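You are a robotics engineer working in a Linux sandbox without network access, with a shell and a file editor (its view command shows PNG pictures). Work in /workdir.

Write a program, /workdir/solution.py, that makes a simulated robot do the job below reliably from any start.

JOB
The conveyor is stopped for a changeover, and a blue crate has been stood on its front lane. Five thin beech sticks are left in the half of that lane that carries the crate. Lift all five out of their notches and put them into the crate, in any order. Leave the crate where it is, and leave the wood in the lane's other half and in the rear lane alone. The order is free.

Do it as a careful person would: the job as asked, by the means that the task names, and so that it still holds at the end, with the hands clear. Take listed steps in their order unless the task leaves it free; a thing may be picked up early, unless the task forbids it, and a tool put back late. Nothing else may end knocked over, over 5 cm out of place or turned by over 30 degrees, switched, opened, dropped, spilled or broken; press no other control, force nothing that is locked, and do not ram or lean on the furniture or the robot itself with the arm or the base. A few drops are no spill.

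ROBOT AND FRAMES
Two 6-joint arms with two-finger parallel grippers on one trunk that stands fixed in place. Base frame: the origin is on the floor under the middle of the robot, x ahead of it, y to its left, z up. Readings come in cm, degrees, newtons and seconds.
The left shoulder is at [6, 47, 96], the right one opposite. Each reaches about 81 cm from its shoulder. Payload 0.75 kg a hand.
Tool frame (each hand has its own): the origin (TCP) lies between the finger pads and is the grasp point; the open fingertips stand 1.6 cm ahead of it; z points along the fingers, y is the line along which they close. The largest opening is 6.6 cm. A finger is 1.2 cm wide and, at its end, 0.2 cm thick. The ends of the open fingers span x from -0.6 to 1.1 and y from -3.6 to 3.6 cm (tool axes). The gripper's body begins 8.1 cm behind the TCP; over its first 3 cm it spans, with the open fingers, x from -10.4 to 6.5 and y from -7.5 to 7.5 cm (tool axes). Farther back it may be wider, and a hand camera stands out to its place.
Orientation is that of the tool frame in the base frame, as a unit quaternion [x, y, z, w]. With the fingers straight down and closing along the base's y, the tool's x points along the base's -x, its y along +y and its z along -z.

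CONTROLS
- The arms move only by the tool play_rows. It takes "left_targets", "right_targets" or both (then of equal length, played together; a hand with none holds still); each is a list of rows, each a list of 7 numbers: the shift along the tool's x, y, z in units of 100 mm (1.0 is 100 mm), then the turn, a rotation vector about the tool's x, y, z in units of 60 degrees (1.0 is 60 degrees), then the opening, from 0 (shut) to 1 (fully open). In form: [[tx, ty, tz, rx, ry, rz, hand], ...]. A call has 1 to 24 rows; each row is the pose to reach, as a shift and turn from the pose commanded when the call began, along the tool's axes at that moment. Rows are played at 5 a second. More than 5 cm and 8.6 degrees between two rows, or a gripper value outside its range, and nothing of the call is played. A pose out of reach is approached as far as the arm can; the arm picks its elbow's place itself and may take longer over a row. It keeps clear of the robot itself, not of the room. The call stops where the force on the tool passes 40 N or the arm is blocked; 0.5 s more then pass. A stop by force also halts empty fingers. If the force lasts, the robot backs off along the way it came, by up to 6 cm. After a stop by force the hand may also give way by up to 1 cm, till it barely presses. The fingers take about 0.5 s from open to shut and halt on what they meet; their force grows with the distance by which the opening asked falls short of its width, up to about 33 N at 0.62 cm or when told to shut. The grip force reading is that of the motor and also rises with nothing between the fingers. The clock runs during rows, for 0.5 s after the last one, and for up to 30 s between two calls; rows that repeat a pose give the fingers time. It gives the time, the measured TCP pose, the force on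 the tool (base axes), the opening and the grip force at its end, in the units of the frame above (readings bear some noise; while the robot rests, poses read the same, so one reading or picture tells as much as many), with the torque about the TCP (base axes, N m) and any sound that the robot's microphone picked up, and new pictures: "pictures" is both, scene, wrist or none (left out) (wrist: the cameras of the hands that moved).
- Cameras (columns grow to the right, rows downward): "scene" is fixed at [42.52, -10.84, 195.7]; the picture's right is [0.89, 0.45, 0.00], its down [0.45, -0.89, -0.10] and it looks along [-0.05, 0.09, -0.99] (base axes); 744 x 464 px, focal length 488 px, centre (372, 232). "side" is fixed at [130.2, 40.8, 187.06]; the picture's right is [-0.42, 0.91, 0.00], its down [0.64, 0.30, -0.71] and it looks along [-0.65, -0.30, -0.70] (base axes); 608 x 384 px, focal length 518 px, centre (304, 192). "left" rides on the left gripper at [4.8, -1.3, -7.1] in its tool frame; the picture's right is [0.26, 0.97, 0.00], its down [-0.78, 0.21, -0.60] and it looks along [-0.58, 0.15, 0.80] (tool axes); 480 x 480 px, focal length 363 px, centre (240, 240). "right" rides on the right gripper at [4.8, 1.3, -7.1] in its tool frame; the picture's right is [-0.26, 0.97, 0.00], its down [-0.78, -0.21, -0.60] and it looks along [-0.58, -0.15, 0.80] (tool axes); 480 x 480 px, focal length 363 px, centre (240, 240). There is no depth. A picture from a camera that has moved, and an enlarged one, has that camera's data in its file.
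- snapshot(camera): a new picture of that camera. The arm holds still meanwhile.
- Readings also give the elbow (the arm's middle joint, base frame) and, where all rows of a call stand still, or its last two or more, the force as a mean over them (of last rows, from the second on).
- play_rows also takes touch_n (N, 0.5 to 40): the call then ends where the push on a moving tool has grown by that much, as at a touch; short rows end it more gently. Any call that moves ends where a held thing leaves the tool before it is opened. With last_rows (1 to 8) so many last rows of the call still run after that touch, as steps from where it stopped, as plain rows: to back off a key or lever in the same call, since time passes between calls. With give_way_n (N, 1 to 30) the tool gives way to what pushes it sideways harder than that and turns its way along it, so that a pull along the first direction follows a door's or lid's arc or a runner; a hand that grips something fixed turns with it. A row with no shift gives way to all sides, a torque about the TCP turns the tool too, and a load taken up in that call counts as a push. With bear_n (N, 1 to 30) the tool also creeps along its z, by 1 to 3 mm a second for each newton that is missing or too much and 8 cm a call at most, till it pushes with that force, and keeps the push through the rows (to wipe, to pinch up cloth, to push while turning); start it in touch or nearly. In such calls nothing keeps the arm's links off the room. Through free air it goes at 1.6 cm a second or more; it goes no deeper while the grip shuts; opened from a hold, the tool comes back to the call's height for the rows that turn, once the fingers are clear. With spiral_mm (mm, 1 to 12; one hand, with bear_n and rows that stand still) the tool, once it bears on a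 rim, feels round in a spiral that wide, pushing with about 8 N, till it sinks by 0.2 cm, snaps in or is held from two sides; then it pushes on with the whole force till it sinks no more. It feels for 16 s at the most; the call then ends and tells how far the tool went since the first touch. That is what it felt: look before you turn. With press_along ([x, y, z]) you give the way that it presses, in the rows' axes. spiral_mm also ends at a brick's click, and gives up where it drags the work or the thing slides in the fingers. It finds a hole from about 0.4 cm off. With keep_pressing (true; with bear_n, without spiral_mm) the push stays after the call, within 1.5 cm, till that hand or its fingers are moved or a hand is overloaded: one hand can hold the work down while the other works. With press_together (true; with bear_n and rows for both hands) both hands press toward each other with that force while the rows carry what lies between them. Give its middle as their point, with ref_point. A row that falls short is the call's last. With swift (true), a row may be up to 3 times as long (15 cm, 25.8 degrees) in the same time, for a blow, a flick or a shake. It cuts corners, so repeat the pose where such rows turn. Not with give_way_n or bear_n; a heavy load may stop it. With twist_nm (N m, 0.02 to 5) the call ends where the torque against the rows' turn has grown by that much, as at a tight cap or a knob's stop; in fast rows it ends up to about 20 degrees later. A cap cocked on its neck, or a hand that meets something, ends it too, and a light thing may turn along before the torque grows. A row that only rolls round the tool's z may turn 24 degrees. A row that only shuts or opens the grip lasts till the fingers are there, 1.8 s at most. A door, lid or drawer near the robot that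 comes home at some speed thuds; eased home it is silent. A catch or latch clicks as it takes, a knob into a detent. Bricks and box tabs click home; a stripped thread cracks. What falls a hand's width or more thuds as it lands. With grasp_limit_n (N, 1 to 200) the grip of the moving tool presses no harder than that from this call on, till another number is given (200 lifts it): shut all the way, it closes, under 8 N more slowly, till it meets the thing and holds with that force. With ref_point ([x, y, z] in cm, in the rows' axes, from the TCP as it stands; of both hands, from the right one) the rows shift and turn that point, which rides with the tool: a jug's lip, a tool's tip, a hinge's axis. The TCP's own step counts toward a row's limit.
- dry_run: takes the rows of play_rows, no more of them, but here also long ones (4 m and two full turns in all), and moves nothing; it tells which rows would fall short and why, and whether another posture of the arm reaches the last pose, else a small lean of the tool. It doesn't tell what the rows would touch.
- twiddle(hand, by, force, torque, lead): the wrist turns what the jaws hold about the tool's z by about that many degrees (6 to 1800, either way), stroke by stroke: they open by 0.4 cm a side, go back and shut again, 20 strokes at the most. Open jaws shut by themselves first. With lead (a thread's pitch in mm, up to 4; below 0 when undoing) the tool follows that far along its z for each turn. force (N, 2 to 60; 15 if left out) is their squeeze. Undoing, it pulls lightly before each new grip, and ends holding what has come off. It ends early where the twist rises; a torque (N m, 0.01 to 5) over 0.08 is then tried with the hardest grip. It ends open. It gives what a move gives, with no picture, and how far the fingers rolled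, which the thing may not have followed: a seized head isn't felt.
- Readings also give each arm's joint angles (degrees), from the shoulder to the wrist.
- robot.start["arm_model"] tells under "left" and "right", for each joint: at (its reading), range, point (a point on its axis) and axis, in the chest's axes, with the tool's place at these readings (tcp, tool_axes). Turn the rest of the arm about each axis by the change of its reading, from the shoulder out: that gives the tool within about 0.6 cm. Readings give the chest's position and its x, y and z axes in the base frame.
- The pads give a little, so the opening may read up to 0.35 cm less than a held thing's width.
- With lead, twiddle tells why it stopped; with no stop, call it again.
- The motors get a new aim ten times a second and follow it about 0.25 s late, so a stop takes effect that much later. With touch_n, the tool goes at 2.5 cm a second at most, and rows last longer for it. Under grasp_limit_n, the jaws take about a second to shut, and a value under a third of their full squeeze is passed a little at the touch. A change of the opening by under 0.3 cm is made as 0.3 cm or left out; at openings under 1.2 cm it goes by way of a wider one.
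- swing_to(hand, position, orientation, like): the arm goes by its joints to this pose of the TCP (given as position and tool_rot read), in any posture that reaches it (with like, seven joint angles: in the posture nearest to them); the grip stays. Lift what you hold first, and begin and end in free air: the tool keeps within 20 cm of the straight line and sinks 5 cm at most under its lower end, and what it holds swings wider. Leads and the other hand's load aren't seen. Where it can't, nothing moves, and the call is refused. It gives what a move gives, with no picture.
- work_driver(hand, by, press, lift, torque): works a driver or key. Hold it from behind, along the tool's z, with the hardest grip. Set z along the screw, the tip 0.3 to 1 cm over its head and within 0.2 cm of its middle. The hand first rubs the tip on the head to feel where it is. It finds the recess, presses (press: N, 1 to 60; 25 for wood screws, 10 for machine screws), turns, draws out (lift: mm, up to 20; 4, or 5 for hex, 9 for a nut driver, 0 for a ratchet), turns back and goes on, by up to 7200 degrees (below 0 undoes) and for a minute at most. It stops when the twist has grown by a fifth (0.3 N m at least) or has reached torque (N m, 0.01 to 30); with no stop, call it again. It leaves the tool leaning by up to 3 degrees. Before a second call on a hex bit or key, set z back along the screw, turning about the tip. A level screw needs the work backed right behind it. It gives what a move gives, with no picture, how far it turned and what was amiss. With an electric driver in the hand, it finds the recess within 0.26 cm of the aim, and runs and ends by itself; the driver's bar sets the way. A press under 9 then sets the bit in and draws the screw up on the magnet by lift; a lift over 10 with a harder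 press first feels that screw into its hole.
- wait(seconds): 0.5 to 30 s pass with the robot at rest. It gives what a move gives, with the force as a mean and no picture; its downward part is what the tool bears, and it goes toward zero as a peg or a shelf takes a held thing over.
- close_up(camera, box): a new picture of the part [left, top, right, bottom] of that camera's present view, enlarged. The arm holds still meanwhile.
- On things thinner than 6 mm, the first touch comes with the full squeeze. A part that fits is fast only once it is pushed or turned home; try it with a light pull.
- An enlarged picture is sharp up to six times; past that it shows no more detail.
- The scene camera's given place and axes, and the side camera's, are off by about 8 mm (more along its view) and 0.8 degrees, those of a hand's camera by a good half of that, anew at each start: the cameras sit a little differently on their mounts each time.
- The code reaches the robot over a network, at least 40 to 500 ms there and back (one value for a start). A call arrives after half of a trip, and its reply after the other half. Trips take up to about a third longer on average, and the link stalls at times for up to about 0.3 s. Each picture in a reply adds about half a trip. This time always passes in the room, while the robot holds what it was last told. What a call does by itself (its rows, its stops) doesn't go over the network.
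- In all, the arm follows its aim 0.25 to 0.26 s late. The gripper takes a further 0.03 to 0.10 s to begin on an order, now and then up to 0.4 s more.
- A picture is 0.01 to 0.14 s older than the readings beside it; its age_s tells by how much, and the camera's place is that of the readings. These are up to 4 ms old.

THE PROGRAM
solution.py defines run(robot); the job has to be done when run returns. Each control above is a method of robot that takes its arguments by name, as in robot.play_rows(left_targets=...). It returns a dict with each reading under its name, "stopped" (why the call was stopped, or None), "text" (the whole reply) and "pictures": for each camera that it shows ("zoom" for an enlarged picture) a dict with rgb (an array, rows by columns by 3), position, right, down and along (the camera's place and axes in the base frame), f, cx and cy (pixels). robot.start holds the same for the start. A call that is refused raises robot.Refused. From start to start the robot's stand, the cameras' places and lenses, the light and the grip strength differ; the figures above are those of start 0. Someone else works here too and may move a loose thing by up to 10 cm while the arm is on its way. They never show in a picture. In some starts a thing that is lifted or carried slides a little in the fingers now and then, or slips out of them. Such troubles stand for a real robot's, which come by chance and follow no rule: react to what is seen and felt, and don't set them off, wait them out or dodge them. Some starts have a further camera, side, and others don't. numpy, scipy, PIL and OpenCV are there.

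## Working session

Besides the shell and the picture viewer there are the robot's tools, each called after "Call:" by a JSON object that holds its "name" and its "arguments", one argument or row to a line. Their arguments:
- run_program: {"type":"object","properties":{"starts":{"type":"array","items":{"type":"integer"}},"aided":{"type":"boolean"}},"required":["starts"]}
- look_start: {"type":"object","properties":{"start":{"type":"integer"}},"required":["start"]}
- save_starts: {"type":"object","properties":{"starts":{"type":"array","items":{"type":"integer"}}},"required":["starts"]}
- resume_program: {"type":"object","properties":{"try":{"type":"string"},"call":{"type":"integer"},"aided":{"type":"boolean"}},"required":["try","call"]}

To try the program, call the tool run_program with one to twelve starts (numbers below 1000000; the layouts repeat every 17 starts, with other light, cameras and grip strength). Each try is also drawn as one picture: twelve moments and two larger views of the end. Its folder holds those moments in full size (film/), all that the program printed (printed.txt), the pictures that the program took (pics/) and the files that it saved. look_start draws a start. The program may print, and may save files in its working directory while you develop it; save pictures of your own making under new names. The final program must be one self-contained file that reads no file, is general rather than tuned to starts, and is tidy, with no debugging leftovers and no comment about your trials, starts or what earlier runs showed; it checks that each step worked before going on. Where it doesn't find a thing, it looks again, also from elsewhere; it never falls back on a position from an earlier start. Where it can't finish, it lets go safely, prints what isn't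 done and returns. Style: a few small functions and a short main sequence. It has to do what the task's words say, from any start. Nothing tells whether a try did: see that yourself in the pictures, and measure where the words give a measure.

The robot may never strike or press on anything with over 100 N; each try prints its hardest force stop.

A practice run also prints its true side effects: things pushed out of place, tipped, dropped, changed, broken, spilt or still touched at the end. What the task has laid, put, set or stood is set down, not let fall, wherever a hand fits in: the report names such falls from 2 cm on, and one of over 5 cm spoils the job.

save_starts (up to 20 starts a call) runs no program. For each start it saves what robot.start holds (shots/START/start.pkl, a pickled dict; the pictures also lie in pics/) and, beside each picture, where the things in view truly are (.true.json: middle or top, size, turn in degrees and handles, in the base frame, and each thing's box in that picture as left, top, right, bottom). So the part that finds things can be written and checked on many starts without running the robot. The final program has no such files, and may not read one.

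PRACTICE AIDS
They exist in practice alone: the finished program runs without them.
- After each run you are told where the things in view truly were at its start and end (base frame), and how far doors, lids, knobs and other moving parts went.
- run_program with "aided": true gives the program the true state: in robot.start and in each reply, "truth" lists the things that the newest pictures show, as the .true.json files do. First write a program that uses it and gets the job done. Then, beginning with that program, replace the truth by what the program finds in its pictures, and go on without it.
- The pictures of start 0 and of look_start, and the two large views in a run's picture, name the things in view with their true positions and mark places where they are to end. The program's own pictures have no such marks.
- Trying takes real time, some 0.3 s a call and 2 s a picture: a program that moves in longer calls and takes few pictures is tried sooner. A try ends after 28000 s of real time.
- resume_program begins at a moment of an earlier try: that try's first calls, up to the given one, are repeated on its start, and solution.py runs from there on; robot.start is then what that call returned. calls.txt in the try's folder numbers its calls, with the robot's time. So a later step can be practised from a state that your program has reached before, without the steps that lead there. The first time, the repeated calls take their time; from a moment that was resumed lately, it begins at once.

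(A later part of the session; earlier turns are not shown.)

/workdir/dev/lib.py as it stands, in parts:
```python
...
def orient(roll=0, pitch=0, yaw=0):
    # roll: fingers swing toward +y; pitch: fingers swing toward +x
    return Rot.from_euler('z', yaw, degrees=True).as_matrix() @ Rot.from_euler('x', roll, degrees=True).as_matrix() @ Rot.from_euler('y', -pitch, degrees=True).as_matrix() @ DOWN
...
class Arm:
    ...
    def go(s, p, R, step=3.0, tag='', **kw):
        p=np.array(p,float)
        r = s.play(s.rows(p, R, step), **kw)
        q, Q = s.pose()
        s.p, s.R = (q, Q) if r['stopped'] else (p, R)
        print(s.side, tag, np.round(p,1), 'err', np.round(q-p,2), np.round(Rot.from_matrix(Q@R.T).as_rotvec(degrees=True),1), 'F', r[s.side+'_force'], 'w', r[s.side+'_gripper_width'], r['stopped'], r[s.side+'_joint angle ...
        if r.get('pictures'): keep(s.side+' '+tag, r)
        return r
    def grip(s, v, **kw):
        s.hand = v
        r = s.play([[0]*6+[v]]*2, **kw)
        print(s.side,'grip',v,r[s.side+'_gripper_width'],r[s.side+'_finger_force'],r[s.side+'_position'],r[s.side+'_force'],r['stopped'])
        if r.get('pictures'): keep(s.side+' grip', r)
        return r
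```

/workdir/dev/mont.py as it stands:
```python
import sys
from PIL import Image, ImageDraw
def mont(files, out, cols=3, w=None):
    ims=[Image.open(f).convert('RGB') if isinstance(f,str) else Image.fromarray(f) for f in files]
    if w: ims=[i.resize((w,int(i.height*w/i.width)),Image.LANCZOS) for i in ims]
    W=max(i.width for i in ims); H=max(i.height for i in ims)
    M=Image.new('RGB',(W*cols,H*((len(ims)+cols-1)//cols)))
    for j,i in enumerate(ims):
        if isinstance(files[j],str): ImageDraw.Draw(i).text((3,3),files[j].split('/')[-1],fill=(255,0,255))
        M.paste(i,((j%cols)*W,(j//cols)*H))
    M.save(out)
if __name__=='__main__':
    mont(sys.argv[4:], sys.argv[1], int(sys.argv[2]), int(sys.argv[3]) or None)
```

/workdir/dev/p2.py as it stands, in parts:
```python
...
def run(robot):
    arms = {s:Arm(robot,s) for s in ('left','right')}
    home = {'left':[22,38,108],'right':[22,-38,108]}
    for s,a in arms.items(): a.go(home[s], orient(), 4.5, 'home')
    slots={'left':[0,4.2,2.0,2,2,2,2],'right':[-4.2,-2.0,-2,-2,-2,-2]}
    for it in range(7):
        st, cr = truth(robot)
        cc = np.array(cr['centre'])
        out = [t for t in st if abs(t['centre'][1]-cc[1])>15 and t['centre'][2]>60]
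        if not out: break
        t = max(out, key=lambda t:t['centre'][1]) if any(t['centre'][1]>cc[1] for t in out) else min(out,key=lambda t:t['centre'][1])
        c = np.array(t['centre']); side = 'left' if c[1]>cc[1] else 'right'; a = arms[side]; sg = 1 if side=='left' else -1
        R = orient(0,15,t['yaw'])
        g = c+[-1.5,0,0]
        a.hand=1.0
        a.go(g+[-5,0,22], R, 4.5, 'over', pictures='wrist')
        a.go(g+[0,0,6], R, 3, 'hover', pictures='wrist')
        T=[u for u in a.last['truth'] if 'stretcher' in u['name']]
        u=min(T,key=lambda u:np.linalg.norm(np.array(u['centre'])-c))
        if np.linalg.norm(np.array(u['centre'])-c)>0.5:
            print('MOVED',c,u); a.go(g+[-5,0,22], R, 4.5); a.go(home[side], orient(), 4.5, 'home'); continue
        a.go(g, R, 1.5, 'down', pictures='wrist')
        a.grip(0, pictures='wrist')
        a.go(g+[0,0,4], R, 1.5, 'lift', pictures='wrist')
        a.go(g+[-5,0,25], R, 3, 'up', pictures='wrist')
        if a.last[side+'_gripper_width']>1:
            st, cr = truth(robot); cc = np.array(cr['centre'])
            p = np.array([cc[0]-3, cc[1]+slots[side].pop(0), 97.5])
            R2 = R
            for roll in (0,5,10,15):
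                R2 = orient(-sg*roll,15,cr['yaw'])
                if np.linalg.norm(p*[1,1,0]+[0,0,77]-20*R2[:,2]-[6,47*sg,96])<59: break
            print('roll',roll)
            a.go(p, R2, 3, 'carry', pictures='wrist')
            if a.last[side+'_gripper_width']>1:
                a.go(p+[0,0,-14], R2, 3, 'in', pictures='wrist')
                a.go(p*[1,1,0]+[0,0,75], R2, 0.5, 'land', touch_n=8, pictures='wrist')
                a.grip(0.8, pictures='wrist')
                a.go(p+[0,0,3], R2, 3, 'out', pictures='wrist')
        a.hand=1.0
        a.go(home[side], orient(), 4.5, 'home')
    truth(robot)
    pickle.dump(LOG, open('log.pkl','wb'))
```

```bash
cd /workdir; head -48 runs/004_start0/printed.txt | cut -c1-220; ls runs/004_start0/pics/*.png | head -32 | xargs -n1 basename | tr '\n' ' '; python3 dev/mont.py v/b.png 4 380 $(ls runs/004_start0/pics/*_left.png | sed -n '2,13p')
```

```text
left home [ 22.  38. 108.] err [ 0.1  -0.07  0.09] [-0.2  0.2 -0.1] F [9.2, -4.8, 7.8] w 6.6 None 115.9 t 2.0 []
right home [ 22. -38. 108.] err [ 0.29  0.07 -0.15] [0.6 0.1 0.1] F [6.7, 6.2, 5.1] w 6.6 None 116.3 t 4.3 []
TRUTH [([49.5, 25.1, 72.5], 0.0, 45), ([49.6, 31.8, 72.5], 0.0, 45), ([49.4, 38.6, 72.5], 0.0, 45), ([49.4, -28.8, 72.5], 0.0, 45), ([49.6, -35.6, 72.5], 0.0, 45)] [42.0, 1.5, 75.0] 0.0
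left over [42.9 38.6 94.5] err [-0.58 -0.06 -0.04] [-0.7  0.6  0. ] F [-13.3, 2.4, -1.5] w 6.6 None 116.0 t 6.2 []
left hover [47.9 38.6 78.5] err [-0.39 -0.26  0.07] [-0.6  0.5 -0.2] F [-12.1, 2.1, 5.2] w 6.6 None 114.6 t 8.1 []
left down [47.9 38.6 72.5] err [-0.3  -0.27  0.2 ] [-0.6  0.5  0. ] F [-11.1, 4.0, 7.1] w 6.6 None 114.0 t 9.5 []
left grip 0 3.26 32.5 [47.78, 38.41, 72.68] [-13.4, 4.9, 5.8] None
left lift [47.9 38.6 76.5] err [-0.34 -0.2  -1.31] [-0.4  1.4  0.3] F [12.7, -1.4, -13.2] w 1.73 None 113.9 t 11.9 []
left up [42.9 38.6 97.5] err [-0.15  0.19 -1.54] [-0.2  2.1  0.3] F [1.0, 0.3, -10.6] w 1.73 None 112.1 t 14.1 []
TRUTH [([49.5, 25.1, 72.5], 0.0, 45), ([49.6, 31.8, 72.5], 0.0, 45), ([44.3, 38.9, 97.1], 0.0, 84), ([49.4, -28.8, 72.5], 0.0, 45), ([49.6, -35.6, 72.5], 0.0, 45)] [42.0, 1.5, 75.0] 0.0
roll 0
left carry [39.   1.5 97.5] err [-0.09  0.2  -0.05] [ 0.   0.3 -0.1] F [-13.7, 23.1, -7.9] w 1.73 None 50.3 t 17.5 []
left in [39.   1.5 83.5] err [ 0.21 -0.16  0.67] [-0.4  0.1  0.1] F [2.5, -4.1, 4.3] w 1.73 None 64.9 t 19.1 []
left land [39.   1.5 75. ] err [ 0.34 -0.35  1.77] [-0.6 -0.3 -0.2] F [-1.5, 1.1, -0.5] w 1.73 stopped in row 17 (left hand): the force on the tool changed by as much as was asked; the commanded pose now lies on the row'
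left grip 0.8 5.3 0.0 [39.31, 1.11, 76.79] [3.3, -7.0, -0.3] None
left out [ 39.    1.5 100.5] err [-0.01  0.09 -0.82] [0.7 0.6 0.1] F [-6.8, 12.0, -7.1] w 5.33 None 42.6 t 26.7 []
left home [ 22.  38. 108.] err [ 0.33 -0.05  0.2 ] [-0.8 -0.2  0.1] F [7.4, -5.8, 6.6] w 6.6 None 115.7 t 29.3 []
TRUTH [([49.5, 25.1, 72.5], 0.0, 45), ([49.6, 31.8, 72.5], 0.0, 45), ([40.9, 1.2, 76.6], 0.0, 90), ([49.4, -28.8, 72.5], 0.0, 45), ([49.6, -35.6, 72.5], 0.0, 45)] [42.0, 1.5, 75.0] 0.0
left over [43.1 31.8 94.5] err [-0.56 -0.03  0.49] [-0.6  0.7 -0.4] F [-12.7, 4.3, -2.2] w 6.6 None 109.9 t 31.2 []
left hover [48.1 31.8 78.5] err [-0.36 -0.19  0.51] [-0.7  0.5 -0.1] F [-12.5, 4.3, 4.8] w 6.6 None 109.1 t 33.1 []
left down [48.1 31.8 72.5] err [-0.31 -0.16  0.52] [-0.7  0.4  0.1] F [-10.2, 5.0, 7.0] w 6.6 None 108.7 t 34.5 []
left grip 0 3.36 33.1 [47.99, 31.73, 72.9] [-8.2, 5.5, 7.8] None
left lift [48.1 31.8 76.5] err [-0.43 -0.09 -1.14] [-0.4  1.4  0.2] F [12.6, -4.8, -12.2] w 3.34 None 108.6 t 37.0 []
left up [43.1 31.8 97.5] err [-0.23  0.32 -1.34] [-0.   1.8  0.3] F [0.9, 0.7, -11.5] w 3.31 None 107.0 t 39.2 []
TRUTH [([49.5, 25.1, 72.5], 0.0, 45), ([44.4, 32.2, 95.9], 0.0, 46), ([40.9, 1.2, 76.6], 0.0, 90), ([49.4, -28.8, 72.5], 0.0, 45), ([49.6, -35.6, 72.5], 0.0, 45)] [42.0, 1.5, 75.0] 0.0
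roll 0
left carry [39.   5.7 97.5] err [-0.27  0.38  0.42] [-0.4  0.1 -0.2] F [-11.2, 18.5, -6.7] w 3.31 None 66.8 t 41.8 []
left in [39.   5.7 83.5] err [ 0.02 -0.19  0.92] [-0.8 -0.2  0. ] F [2.7, -3.6, 4.9] w 3.31 None 78.9 t 43.4 []
left land [39.   5.7 75. ] err [ 0.26 -0.44  1.95] [-1.3 -0.7 -0.3] F [-0.5, 0.9, 0.0] w 1.82 stopped in row 17 (left hand): the force on the tool changed by as much as was asked; the commanded pose now lies on the row's
left grip 0.8 5.23 0.0 [39.19, 5.34, 76.89] [2.3, -3.7, 0.2] None
left out [ 39.    5.7 100.5] err [-0.07 -0.04 -1.61] [ 1.5  1.2 -0. ] F [-2.5, 2.0, -8.6] w 5.23 None 60.3 t 51.3 []
left home [ 22.  38. 108.] err [ 0.35 -0.15  0.26] [-0.5 -0.3  0.1] F [8.8, -4.8, 6.3] w 6.6 None 115.5 t 53.8 []
TRUTH [([49.5, 25.1, 72.5], 0.0, 45), ([40.9, 5.1, 76.6], -1.0, 90), ([41.0, 0.1, 76.6], 4.0, 90), ([49.4, -28.8, 72.5], 0.0, 45), ([49.6, -35.6, 72.5], 0.0, 45)] [42.0, 1.5, 75.0] 0.0
left over [43.  25.1 94.5] err [-0.38  0.23  0.47] [-0.3  0.5 -0. ] F [-10.4, 8.7, -1.0] w 6.6 None 102.3 t 55.9 []
left hover [48.  25.1 78.5] err [-0.47 -0.15  0.53] [-0.4  0.5 -0.3] F [-12.8, 7.5, 4.2] w 6.6 None 101.7 t 57.7 []
left down [48.  25.1 72.5] err [-0.39 -0.07  0.64] [-0.4  0.4 -0.2] F [-11.2, 6.0, 7.4] w 6.6 None 101.5 t 59.1 []
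left grip 0 3.38 33.2 [47.75, 25.08, 73.04] [-12.4, 7.9, 5.9] None
left lift [48.  25.1 76.5] err [-0.46  0.21 -1.26] [0.1 1.6 0.2] F [12.4, -7.2, -12.9] w 3.36 None 101.2 t 61.5 []
left up [43.  25.1 97.5] err [-0.11  0.34 -1.48] [0.7 2.  0.3] F [0.2, 0.5, -10.0] w 3.36 None 99.1 t 63.8 []
TRUTH [([44.6, 25.5, 95.5], 0.0, 46), ([40.9, 5.1, 76.6], -1.0, 90), ([41.0, 0.1, 76.6], 4.0, 90), ([49.4, -28.8, 72.5], 0.0, 45), ([49.6, -35.6, 72.5], 0.0, 45)] [42.0, 1.5, 75.0] 0.0
roll 0
left carry [39.   3.5 97.5] err [-0.18  0.39  0.2 ] [-0.2  0.3 -0. ] F [-12.7, 19.7, -7.0] w 3.36 None 59.2 t 66.1 []
left in [39.   3.5 83.5] err [0.13 0.01 0.89] [-0.4 -0.1  0.2] F [2.5, -2.4, 4.3] w 3.36 None 72.4 t 67.7 []
left land [39.   3.5 75. ] err [ 0.4  -0.42  4.96] [-0.9 -0.9 -0.1] F [-3.0, 5.2, -0.8] w 3.36 stopped in row 12 (left hand): the force on the tool changed by as much as was asked; the commanded pose now lies on the row'
left grip 0.8 5.28 0.5 [39.4, 3.09, 79.99] [0.6, -1.8, 1.1] None
left out [ 39.    3.5 100.5] err [-0.06  0.16 -1.92] [1.4 1.1 0.4] F [-0.8, 1.2, -7.8] w 5.26 None 53.2 t 74.9 []
left home [ 22.  38. 108.] err [ 0.13 -0.21  0.02] [-0.5  0.   0.2] F [9.1, -5.5, 6.0] w 6.55 None 116.1 t 77.3 []
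TRUTH [([41.3, 2.6, 75.9], -1.0, 0), ([41.0, 6.1, 76.6], -1.0, 90), ([41.0, -0.9, 76.6], 0.0, 90), ([49.4, -28.8, 72.5], 0.0, 45), ([49.6, -35.6, 72.5], 0.0, 45)] [42.0, 1.5, 75.0] 0.0
000_left.png 000_right.png 000_scene.png 000_side.png 003_scene.png 004_left.png 005_left.png 006_left.png 008_left.png 009_left.png 010_left.png 011_scene.png 012_left.png 013_left.png 014_left.png 016_left.png 017_left.png 020_scene.png 021_left.png 022_left.png 023_left.png 025_left.png 026_left.png 027_left.png 028_scene.png 029_left.png 030_left.png 031_left.png 033_left.png 034_left.png 037_scene.png 038_left.png 
```

View /workdir/v/b.png

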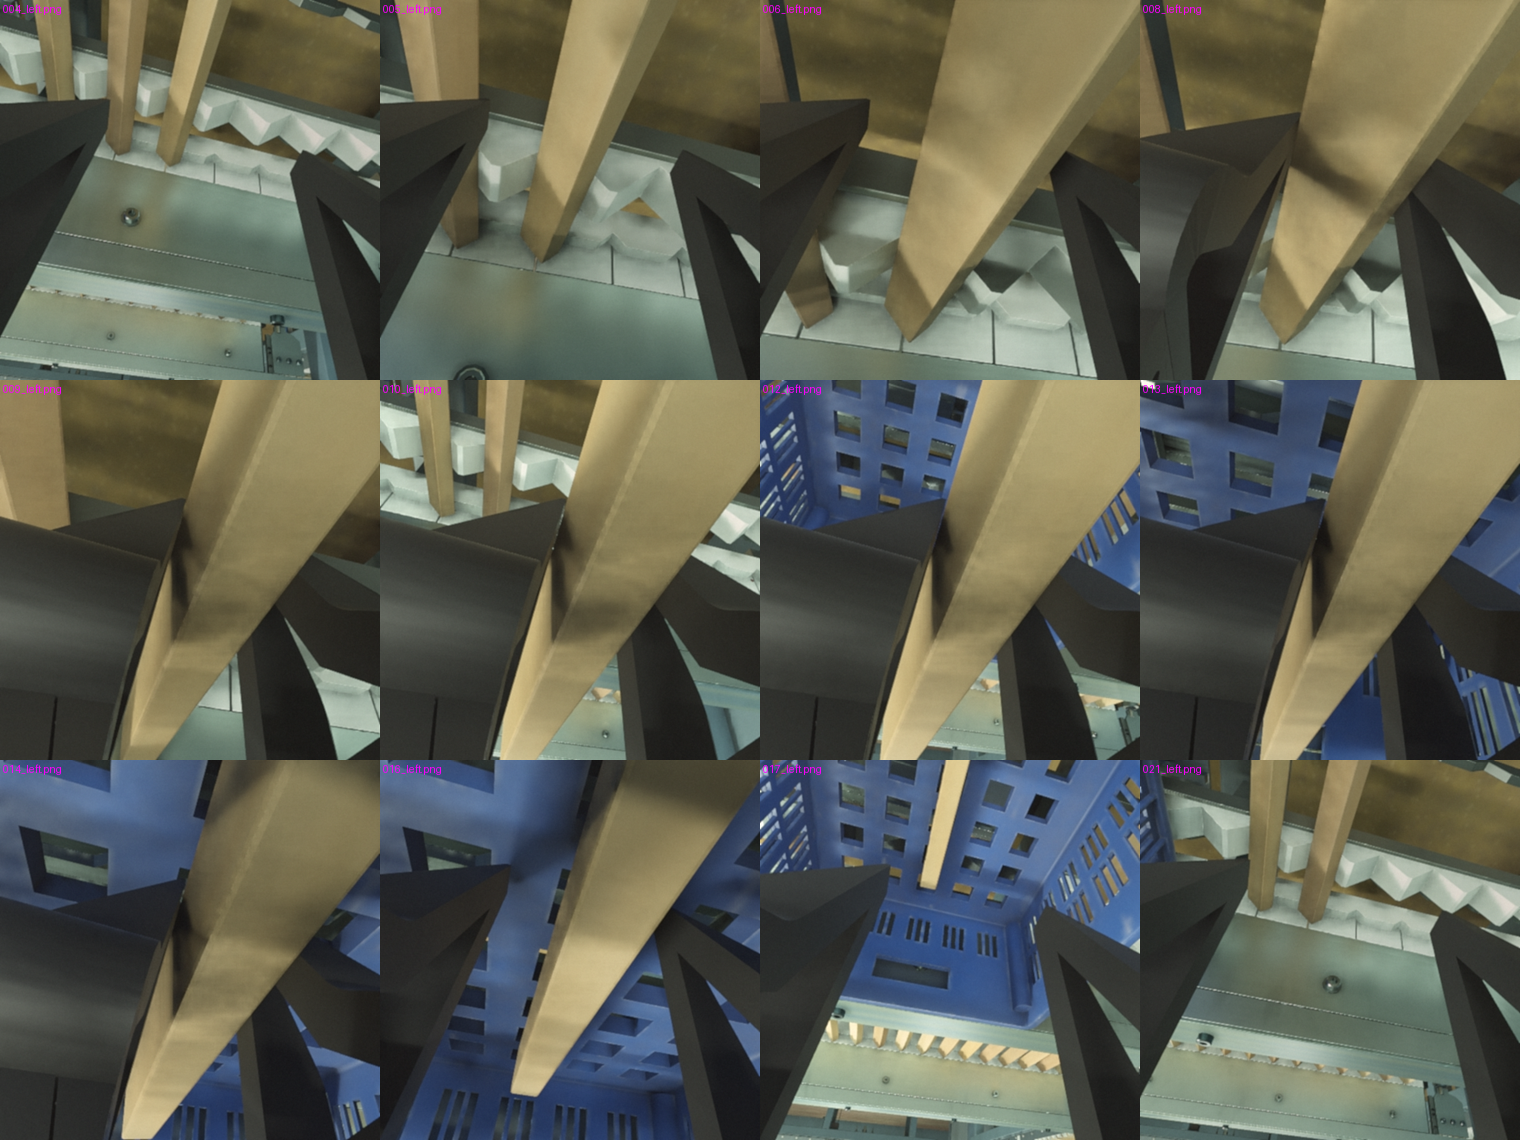

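```bash
cd /workdir; python3 - <<'EOF'
s=open('dev/p2.py').read()
s=s.replace("R = orient(0,15,t['yaw'])","gr=[-10,-20][it%2] if 30<t['tilt']<60 else 0; print('grasproll',gr); R = orient(gr,15,t['yaw'])")
s=s.replace("g = c+[-1.5,0,0]","g = c+[-1.5,0,0]-0.4*R[:,2]")
s=s.replace("a.go(g+[0,0,6], R, 3, 'hover'","a.go(g-6*R[:,2], R, 3, 'hover'")
s=s.replace("'down', pictures='wrist'","'down'").replace("a.grip(0, pictures='wrist')","a.grip(0)").replace("'lift', pictures='wrist'","'lift'").replace("'up', pictures='wrist'","'up'").replace("'in', pictures='wrist'","'in'").replace(", touch_n=8, pictures='wrist'",", touch_n=8").replace("a.grip(0.8, pictures='wrist')","a.grip(0.5)")
s=s.replace("'left':[0,4.2,2.0,2,2,2,2],'right':[-4.2,-2.0,-2,-2,-2,-2]","'left':[5,2.5,0,2,2,2,2],'right':[-5,-2.5,-2,-2,-2,-2]")
s=s.replace("for s,a in arms.items(): a.go(home[s], orient(), 4.5, 'home')","for s,a in arms.items(): a.go(home[s], orient(), 4.5, 'home', pictures='wrist')")
s=s.replace("range(7)","range(9)")
open('dev/p2.py','w').write(s)
s=open('dev/lib.py').read()
s=s.replace("r['stopped'], r[s.side+'_joint angles'][3]","(r['stopped'] or '')[:90], r[s.side+'_joint angles'][3]")
s=s.replace("if 'sound' in k or 'short' in k","if not k.startswith(('left','right','time','chest','stopped'))")
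open('dev/lib.py','w').write(s)
EOF
cat dev/lib.py dev/p2.py > solution.py
```

```text
(no output)
```

Call:
{"name": "run_program", "arguments": {
  "starts": [1,2,11,3],
  "aided": true
}}

```text
start 1: the program ran to its end; ended at 146 s after 82 calls; force stops 0; side effects: good crate was pushed out of place; beam a was changed; picture: runs/005_start1/film.png
truly, at the start (base frame, cm): thin beech stretcher middle [54.5, 20.1, 72.5], turned 0.0 degrees; good crate top [47.0, -3.5, 75.0], turned 0.0 degrees; thin beech stretcher middle [54.6, 26.8, 72.5], turned 0.0 degrees; thin beech stretcher middle [54.5, 33.5, 72.5], turned 0.0 degrees; stained beech stretcher middle [54.4, -33.9, 72.5], turned 0.0 degrees; thin beech stretcher middle [54.5, -40.6, 72.5], turned 0.0 degrees; blue crate middle [47.0, -3.5, 82.3], turned 0.0 degrees
truly, at the end (base frame, cm): thin beech stretcher middle [42.1, -4.0, 75.9], turned -5.0 degrees; good crate top [44.6, 2.3, 75.0], turned -7.0 degrees; thin beech stretcher middle [43.6, 4.6, 75.9], turned -6.0 degrees; thin beech stretcher middle [44.0, 7.5, 76.6], turned -5.0 degrees; stained beech stretcher middle [43.0, 0.4, 76.6], turned -8.0 degrees; thin beech stretcher middle [43.2, -7.9, 75.9], turned -4.0 degrees; pressure knob middle [32.5, -60.7, 70.5], turned to 1440.0 degrees (shut 0.0, open 1440.0)
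truly, parts that move: walking beam slides from 0 (shut) to 67 (open) mm: 0 at the start, 0 to 11.5 on the way, 11.5 at the end; beam lift slides from 0 (shut) to 61 (open) mm: -0 at the start, -0 to -0 on the way, -0 at the end; pressure knob turns from 0 (shut) to 1440 (open) degrees: 1440 at the start, 1440 to 1440 on the way, 1440 at the end
ool changed by as much as was asked; the 62.3 t 111.4 []
right grip 0.5 3.27 0.0 [41.82, -2.21, 79.73] [-7.1, -10.1, 0.5] None
right out [ 41.6  -2.7 100.5] err [ 0.09 -0.16 -0.92] [-0.9  0.5 -0.3] F [-7.2, -11.4, -8.1] w 3.27  35.8 t 115.1 []
right home [ 22. -38. 108.] err [ 0.53 -0.08  0.05] [ 0.8 -0.5 -0.1] F [8.1, 5.9, 6.4] w 6.56  116.0 t 117.9 []
TRUTH [([42.3, -1.4, 76.6], -5.0, 90), ([43.6, 4.6, 75.9], -6.0, 180), ([44.0, 7.5, 76.6], -5.0, 90), ([54.4, -33.9, 72.5], 0.0, 45), ([43.7, -1.8, 79.8], -5.0, 90)] [44.6, 2.3, 75.0] -7.0
grasproll -20
right over [ 47.8 -33.8  94.9] err [-0.71 -0.12  0.57] [0.8 0.7 0. ] F [-12.9, -6.1, -1.6] w 6.56  96.2 t 120.2 []
right hover [ 51.2 -31.8  78.3] err [-0.24 -0.14  0.62] [ 0.7  0.4 -0.4] F [-12.5, -7.5, 4.0] w 6.56  94.2 t 122.2 []
right down [ 52.8 -33.8  72.9] err [-0.13  0.24  0.51] [0.7 0.3 0.1] F [-14.6, -6.3, 7.1] w 6.56  91.5 t 123.8 []
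right grip 0 1.84 32.9 [53.12, -34.53, 73.56] [-10.4, -10.8, 9.2] None
right lift [ 52.8 -33.8  76.9] err [-0.05 -0.09 -1.03] [0.1 0.9 0.1] F [21.4, 7.5, -12.0] w 1.84  91.5 t 126.8 []
right up [ 47.8 -33.8  97.9] err [-0.18 -0.3  -1.52] [-0.2  1.7 -0.2] F [-0.4, -1.1, -9.7] w 1.84  92.9 t 129.1 []
TRUTH [([42.3, -1.4, 76.6], -5.0, 90), ([43.6, 4.6, 75.9], -6.0, 180), ([44.0, 7.5, 76.6], -5.0, 90), ([49.2, -33.8, 95.8], 0.0, 72), ([43.7, -1.8, 79.8], -5.0, 90)] [44.6, 2.3, 75.0] -7.0
roll 0
right carry [41.6 -0.2 97.5] err [-0.01 -0.17  0.77] [ 0.5 -0.5  0.2] F [-15.4, -26.9, -9.0] w 1.84  27.5 t 132.5 []
right in [41.6 -0.2 83.5] err [0.13 0.17 1.09] [ 0.8 -0.1  0.2] F [2.0, 4.6, 4.6] w 1.84  51.4 t 134.2 []
right land [41.6 -0.2 75. ] err [0.09 0.12 2.37] [ 0.4 -0.1  0.1] F [-3.3, -5.2, -2.6] w 1.84 stopped in row 16 (right hand): the force on the tool changed by as much as was asked; the 54.1 t 138.1 []
right grip 0.5 3.32 0.2 [41.67, -0.06, 77.38] [-3.2, -6.0, -0.4] None
right out [ 41.6  -0.2 100.5] err [-0.19 -0.21 -1.24] [-0.2 -0.1 -0.1] F [-4.3, -6.4, -5.3] w 3.32  16.8 t 142.2 []
right home [ 22. -38. 108.] err [ 0.24 -0.17 -1.04] [ 1.1 -1.   0.2] F [8.7, 5.0, 5.9] w 6.59  118.8 t 145.2 []
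TRUTH [([42.1, -4.0, 75.9], -5.0, 0), ([43.6, 4.6, 75.9], -6.0, 180), ([44.0, 7.5, 76.6], -5.0, 90), ([43.0, 0.4, 76.6], -8.0, 90), ([43.2, -7.9, 75.9], -4.0, 180)] [44.6, 2.3, 75.0] -7.0
TRUTH [([42.1, -4.0, 75.9], -5.0, 0), ([43.6, 4.6, 75.9], -6.0, 180), ([44.0, 7.5, 76.6], -5.0, 90), ([43.0, 0.4, 76.6], -8.0, 90), ([43.2, -7.9, 75.9], -4.0, 180)] [44.6, 2.3, 75.0] -7.0

start 2: the program ran to its end; ended at 127 s after 74 calls; force stops 0; side effects: none; picture: runs/005_start2/film.png
truly, at the start (base frame, cm): thin beech stretcher middle [54.5, 25.1, 72.5], turned 0.0 degrees; good crate top [47.0, 1.5, 75.0], turned 0.0 degrees; thin beech stretcher middle [54.6, 31.8, 72.5], turned 0.0 degrees; thin beech stretcher middle [54.4, 38.6, 72.5], turned 0.0 degrees; stained beech stretcher middle [54.4, -28.8, 72.5], turned 0.0 degrees; thin beech stretcher middle [54.6, -35.6, 72.5], turned 0.0 degrees; blue crate middle [47.0, 1.5, 82.3], turned 0.0 degrees
truly, at the end (base frame, cm): thin beech stretcher middle [45.9, 3.0, 76.6], turned -3.0 degrees; good crate top [47.0, 1.5, 75.0], turned 0.0 degrees; thin beech stretcher middle [45.5, 5.7, 76.6], turned -1.0 degrees; thin beech stretcher middle [46.0, 8.7, 76.6], turned 0.0 degrees; stained beech stretcher middle [46.0, -0.8, 76.6], turned -3.0 degrees; thin beech stretcher middle [46.3, -4.9, 76.6], turned 1.0 degrees; pressure knob middle [32.5, -55.7, 70.5], turned to 1440.0 degrees (shut 0.0, open 1440.0)
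truly, parts that move: pressure knob turns from 0 (shut) to 1440 (open) degrees: 1440 at the start, 1440 to 1440 on the way, 1440 at the end; walking beam slides from 0 (shut) to 67 (open) mm: 0 at the start, 0 to 0 on the way, 0 at the end; beam lift slides from 0 (shut) to 61 (open) mm: -0 at the start, -0 to -0 on the way, -0 at the end
(right hand): the force on the tool changed by as much as was asked; the 61.7 t 95.9 []
right grip 0.5 3.32 0.0 [44.38, -3.25, 76.83] [7.1, 9.9, -0.3] None
right out [ 44.   -3.5 100.5] err [-0.04 -0.07 -0.31] [-0.6  0.3 -0.2] F [-9.8, -13.3, -8.6] w 3.33  33.3 t 99.4 []
right home [ 22. -38. 108.] err [0.06 0.11 0.22] [ 0.5 -0.5 -0.1] F [8.2, 5.2, 4.6] w 6.6  116.0 t 102.1 []
TRUTH [([45.8, 1.7, 76.6], 1.0, 90), ([45.5, 5.7, 76.6], -1.0, 90), ([46.0, 8.7, 76.6], 0.0, 90), ([54.4, -28.8, 72.5], 0.0, 45), ([46.4, -3.5, 76.6], -3.0, 90)] [47.0, 1.5, 75.0] 0.0
grasproll -10
right over [ 47.8 -28.7  94.9] err [-0.64 -0.23  0.69] [ 0.9  0.4 -0.1] F [-12.5, -6.3, -1.4] w 6.6  93.0 t 104.2 []
right hover [ 51.2 -27.7  78.6] err [-0.31  0.12  0.66] [0.5 0.1 0. ] F [-11.9, -7.2, 4.7] w 6.6  92.9 t 106.1 []
right down [ 52.8 -28.7  72.9] err [-0.3   0.18  0.61] [0.5 0.1 0. ] F [-12.5, -5.5, 6.4] w 6.6  89.9 t 107.5 []
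right grip 0 3.25 32.7 [52.74, -28.65, 73.52] [-10.7, -6.1, 6.6] None
right lift [ 52.8 -28.7  76.9] err [-0.24 -0.27 -1.29] [-0.1  1.  -0. ] F [15.4, 5.2, -11.6] w 1.84  89.7 t 109.9 []
right up [ 47.8 -28.7  97.9] err [-0.26 -0.2  -1.39] [-0.4  1.8 -0.4] F [1.8, -0.2, -9.4] w 1.84  89.1 t 112.1 []
TRUTH [([45.8, 1.7, 76.6], 1.0, 90), ([45.5, 5.7, 76.6], -1.0, 90), ([46.0, 8.7, 76.6], 0.0, 90), ([49.2, -29.0, 95.9], -2.0, 82), ([46.4, -3.5, 76.6], -3.0, 90)] [47.0, 1.5, 75.0] 0.0
roll 0
right carry [44.  -1.  97.5] err [-0.05 -0.09  0.49] [ 0.  -0.2 -0.2] F [-15.3, -21.7, -7.9] w 1.84  23.3 t 115.0 []
right in [44.  -1.  83.5] err [0.11 0.09 0.92] [ 0.4 -0.3 -0.4] F [2.0, 2.8, 3.3] w 1.84  50.6 t 116.6 []
right land [44. -1. 75.] err [0.3  0.2  3.47] [ 0.6 -0.7 -0. ] F [-6.0, -7.1, -1.2] w 1.84 stopped in row 15 (right hand): the force on the tool changed by as much as was asked; the 53.0 t 120.3 []
right grip 0.5 3.33 0.1 [44.26, -0.8, 78.49] [-8.9, -12.2, -1.5] None
right out [ 44.   -1.  100.5] err [-0.08  0.   -0.55] [ 1.3 -1.  -0.2] F [-2.4, -3.6, 2.1] w 3.33  16.6 t 123.8 []
right home [ 22. -38. 108.] err [-0.05  0.2  -1.77] [ 0.9 -0.8 -0.2] F [7.8, 5.4, 4.2] w 6.6  120.3 t 126.7 []
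TRUTH [([45.9, 3.0, 76.6], -3.0, 90), ([45.5, 5.7, 76.6], -1.0, 90), ([46.0, 8.7, 76.6], 0.0, 90), ([46.0, -0.8, 76.6], -3.0, 90), ([46.3, -4.9, 76.6], 1.0, 90)] [47.0, 1.5, 75.0] 0.0
TRUTH [([45.9, 3.0, 76.6], -3.0, 90), ([45.5, 5.7, 76.6], -1.0, 90), ([46.0, 8.7, 76.6], 0.0, 90), ([46.0, -0.8, 76.6], -3.0, 90), ([46.3, -4.9, 76.6], 1.0, 90)] [47.0, 1.5, 75.0] 0.0

start 11: the program ran to its end; ended at 152 s after 87 calls; force stops 12, the hardest at 44 N; side effects: good crate was pushed out of place; picture: runs/005_start11/film.png
truly, at the start (base frame, cm): thin beech stretcher middle [59.5, 20.1, 72.5], turned 0.0 degrees; good crate top [52.0, -3.5, 75.0], turned 0.0 degrees; thin beech stretcher middle [59.6, 26.8, 72.5], turned 0.0 degrees; thin beech stretcher middle [59.4, 33.6, 72.5], turned 0.0 degrees; stained beech stretcher middle [59.4, -33.8, 72.5], turned 0.0 degrees; thin beech stretcher middle [59.6, -40.6, 72.5], turned 0.0 degrees; blue crate middle [52.0, -3.5, 82.3], turned 0.0 degrees
truly, at the end (base frame, cm): thin beech stretcher middle [54.0, 12.8, 74.5], turned 0.0 degrees; good crate top [53.1, -9.6, 75.0], turned 1.0 degrees; thin beech stretcher middle [51.8, -6.5, 76.6], turned 9.0 degrees; thin beech stretcher middle [51.5, -2.0, 76.6], turned 11.0 degrees; stained beech stretcher middle [59.4, -33.8, 72.5], turned 0.0 degrees; thin beech stretcher middle [59.6, -40.6, 72.5], turned 0.0 degrees
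truly, parts that move: walking beam slides from 0 (shut) to 67 (open) mm: 0 at the start, 0 to 0 on the way, 0 at the end; beam lift slides from 0 (shut) to 61 (open) mm: -0 at the start, -0 to -0 on the way, -0 at the end
 0.01 -0.74  3.3 ] [-1.7 -1.9 -1. ] F [-23.3, 20.0, 20.9] w 6.59  71.3 t 127.7 ['stops so far: 8, the hardest at 44 N']
left down [52.4 12.8 74.9] err [-0.72 -1.32  9.01] [-3.4 -3.3 -0.6] F [15.4, -12.0, 0.9] w 6.59 stopped in row 3 (left hand): the force on the tool passed its limit at 40 N (the readings 70.3 t 129.0 ['stops so far: 9, the hardest at 44 N']
left grip 0 0.0 23.4 [51.58, 11.57, 83.93] [9.3, -7.4, 0.3] None
left lift [52.4 12.8 78.9] err [ 0.04 -1.63  5.06] [-3.  -3.3 -2.4] F [10.6, -7.4, 2.0] w 0.0 stopped in row 4 (left hand): the force on the tool passed its limit at 40 N (the readings 67.4 t 132.5 ['stops so far: 10, the hardest at 44 N']
left up [47.4 12.8 99.9] err [-0.01  0.06 -1.45] [1.2 1.2 0.3] F [-1.9, 3.5, -8.5] w 0.0  61.2 t 134.5 ['stops so far: 10, the hardest at 44 N']
left home [ 22.  38. 108.] err [ 0.23 -0.23  0.44] [-0.5 -0.9 -0.1] F [7.7, -7.1, 6.7] w 6.59  115.4 t 137.0 ['stops so far: 10, the hardest at 44 N']
TRUTH [([54.0, 12.8, 74.5], 0.0, 90), ([51.8, -6.5, 76.6], 9.0, 90), ([51.5, -2.0, 76.6], 11.0, 90), ([59.4, -33.8, 72.5], 0.0, 45), ([59.6, -40.6, 72.5], 0.0, 45)] [53.1, -9.6, 75.0] 1.0
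grasproll 0
left over [47.4 12.8 96.9] err [-0.08  0.25  0.69] [-0.2  0.1  0.1] F [-14.8, 15.3, -5.3] w 6.59  66.0 t 139.8 ['stops so far: 10, the hardest at 44 N']
left hover [50.8 12.8 80.7] err [ 0.16 -0.95  3.29] [-1.7 -1.8 -0.9] F [-21.9, 17.2, 19.8] w 6.59  70.2 t 141.8 ['stops so far: 10, the hardest at 44 N']
left down [52.4 12.8 74.9] err [-0.56 -1.44  9.07] [-2.8 -3.  -1.3] F [9.6, -7.5, 1.1] w 6.53 stopped in row 3 (left hand): the force on the tool passed its limit at 42 N (the readings 68.8 t 143.0 ['stops so far: 11, the hardest at 44 N']
left grip 0 0.0 23.0 [51.78, 11.41, 83.97] [1.1, -0.5, 0.0] None
left lift [52.4 12.8 78.9] err [ 0.08 -1.76  5.07] [-3.2 -3.3 -1.8] F [1.2, -1.6, 0.9] w 0.0 stopped in row 4 (left hand): the force on the tool passed its limit at 40 N (the readings 67.0 t 146.8 ['stops so far: 12, the hardest at 44 N']
left up [47.4 12.8 99.9] err [ 0.17 -0.22 -1.72] [ 1.4  1.1 -0.2] F [-1.5, 2.4, -8.5] w 0.0  60.6 t 148.7 ['stops so far: 12, the hardest at 44 N']
left home [ 22.  38. 108.] err [ 0.36 -0.21  0.27] [-0.5 -0.8  0. ] F [7.8, -6.6, 6.4] w 6.59  115.6 t 151.3 ['stops so far: 12, the hardest at 44 N']
TRUTH [([54.0, 12.8, 74.5], 0.0, 90), ([51.8, -6.5, 76.6], 9.0, 90), ([51.5, -2.0, 76.6], 11.0, 90), ([59.4, -33.8, 72.5], 0.0, 45), ([59.6, -40.6, 72.5], 0.0, 45)] [53.1, -9.6, 75.0] 1.0

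start 3: the program ran to its end; ended at 166 s after 98 calls; force stops 7, the hardest at 54 N; side effects: good crate was pushed out of place; picture: runs/005_start3/film.png
truly, at the start (base frame, cm): thin beech stretcher middle [49.5, 25.1, 72.5], turned 0.0 degrees; good crate top [42.0, 1.5, 75.0], turned 0.0 degrees; thin beech stretcher middle [49.6, 31.8, 72.5], turned 0.0 degrees; thin beech stretcher middle [49.5, 38.5, 72.5], turned 0.0 degrees; stained beech stretcher middle [49.4, -28.9, 72.5], turned 0.0 degrees; thin beech stretcher middle [49.6, -35.6, 72.5], turned 0.0 degrees; blue crate middle [42.0, 1.5, 82.3], turned 0.0 degrees
truly, at the end (base frame, cm): thin beech stretcher middle [42.6, -1.2, 76.6], turned -3.0 degrees; good crate top [43.1, -3.8, 75.0], turned 2.0 degrees; thin beech stretcher middle [44.1, 5.5, 75.9], turned -3.0 degrees; thin beech stretcher middle [43.0, 1.7, 76.6], turned -1.0 degrees; stained beech stretcher middle [41.9, -5.7, 76.6], turned 2.0 degrees; thin beech stretcher middle [42.6, -10.2, 76.6], turned 9.0 degrees; pressure knob middle [27.5, -55.7, 70.5], turned to 1440.0 degrees (shut 0.0, open 1440.0)
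truly, parts that move: pressure knob turns from 0 (shut) to 1440 (open) degrees: 1440 at the start, 1440 to 1440 on the way, 1440 at the end; walking beam slides from 0 (shut) to 67 (open) mm: 0 at the start, 0 to 0 on the way, 0 at the end; beam lift slides from 0 (shut) to 61 (open) mm: -0 at the start, -0 to -0 on the way, -0 at the end
-2.1, 76.6], 1.0, 90), ([44.1, 5.5, 75.9], -3.0, 0), ([43.0, 1.7, 76.6], -1.0, 90), ([47.9, -29.5, 73.8], 4.0, 134), ([42.4, -8.5, 76.6], 3.0, 90)] [43.1, -3.8, 75.0] 2.0
grasproll 0
right over [ 41.3 -29.5  96.2] err [-0.58 -0.25  0.21] [ 0.3  0.2 -0.1] F [-9.9, -6.0, -0.9] w 6.55  110.3 t 142.1 ['stops so far: 7, the hardest at 54 N']
right hover [ 44.7 -29.6  80. ] err [0.04 0.16 0.67] [ 0.5 -0.5  0.2] F [-1.7, -1.0, 5.3] w 6.55  114.1 t 144.1 ['stops so far: 7, the hardest at 54 N']
right down [ 46.3 -29.5  74.2] err [-0.21 -0.    0.4 ] [ 0.3 -0.1  0.2] F [-9.8, -4.2, 6.4] w 6.55  111.3 t 145.7 ['stops so far: 7, the hardest at 54 N']
right grip 0 1.87 33.0 [46.29, -29.59, 74.47] [-9.8, -6.0, 5.2] None
right lift [ 46.3 -29.5  78.2] err [-0.5  -0.3  -1.43] [-0.5  1.5 -0. ] F [5.3, 2.4, -12.1] w 1.82  110.9 t 148.6 ['stops so far: 7, the hardest at 54 N']
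right up [ 41.3 -29.5  99.2] err [-0.01 -0.19 -1.25] [-0.6  1.4 -0.5] F [2.0, -0.2, -9.4] w 1.82  105.8 t 150.9 ['stops so far: 7, the hardest at 54 N']
TRUTH [([42.6, -2.1, 76.6], 1.0, 90), ([44.1, 5.5, 75.9], -3.0, 0), ([43.0, 1.7, 76.6], -1.0, 90), ([43.2, -29.4, 97.6], 3.0, 91), ([42.4, -8.5, 76.6], 3.0, 90)] [43.1, -3.8, 75.0] 2.0
roll 0
right carry [40.1 -6.3 97.5] err [-0.05 -0.34  0.28] [-0.  -0.1 -0. ] F [-11.6, -16.0, -6.3] w 1.82  66.1 t 153.5 ['stops so far: 7, the hardest at 54 N']
right in [40.1 -6.3 83.5] err [ 0.16 -0.06  0.67] [ 0.2 -0.2 -0.3] F [2.1, 1.9, 4.0] w 1.82  78.9 t 155.2 ['stops so far: 7, the hardest at 54 N']
right land [40.1 -6.3 75. ] err [0.3  0.03 1.68] [ 0.1 -0.4 -0. ] F [-2.2, -1.6, -2.8] w 1.82 stopped in row 17 (right hand): the force on the tool changed by as much as was asked; the 80.4 t 159.2 ['stops so far: 7, the hardest at 54 N']
right grip 0.5 3.31 0.0 [40.43, -6.29, 76.72] [3.9, 4.1, -2.5] None
right out [ 40.1  -6.3 100.5] err [-0.11 -0.02 -1.1 ] [-1.1  0.6 -0.4] F [-1.4, -1.9, -6.9] w 3.31  60.5 t 162.9 ['stops so far: 7, the hardest at 54 N']
right home [ 22. -38. 108.] err [ 0.08  0.12 -0.02] [ 0.9 -0.5  0. ] F [8.4, 5.1, 4.7] w 6.6  116.5 t 165.4 ['stops so far: 7, the hardest at 54 N']
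TRUTH [([42.6, -1.2, 76.6], -3.0, 90), ([44.1, 5.5, 75.9], -3.0, 0), ([43.0, 1.7, 76.6], -1.0, 90), ([41.9, -5.7, 76.6], 2.0, 90), ([42.6, -10.2, 76.6], 9.0, 90)] [43.1, -3.8, 75.0] 2.0
TRUTH [([42.6, -1.2, 76.6], -3.0, 90), ([44.1, 5.5, 75.9], -3.0, 0), ([43.0, 1.7, 76.6], -1.0, 90), ([41.9, -5.7, 76.6], 2.0, 90), ([42.6, -10.2, 76.6], 9.0, 90)] [43.1, -3.8, 75.0] 2.0
```

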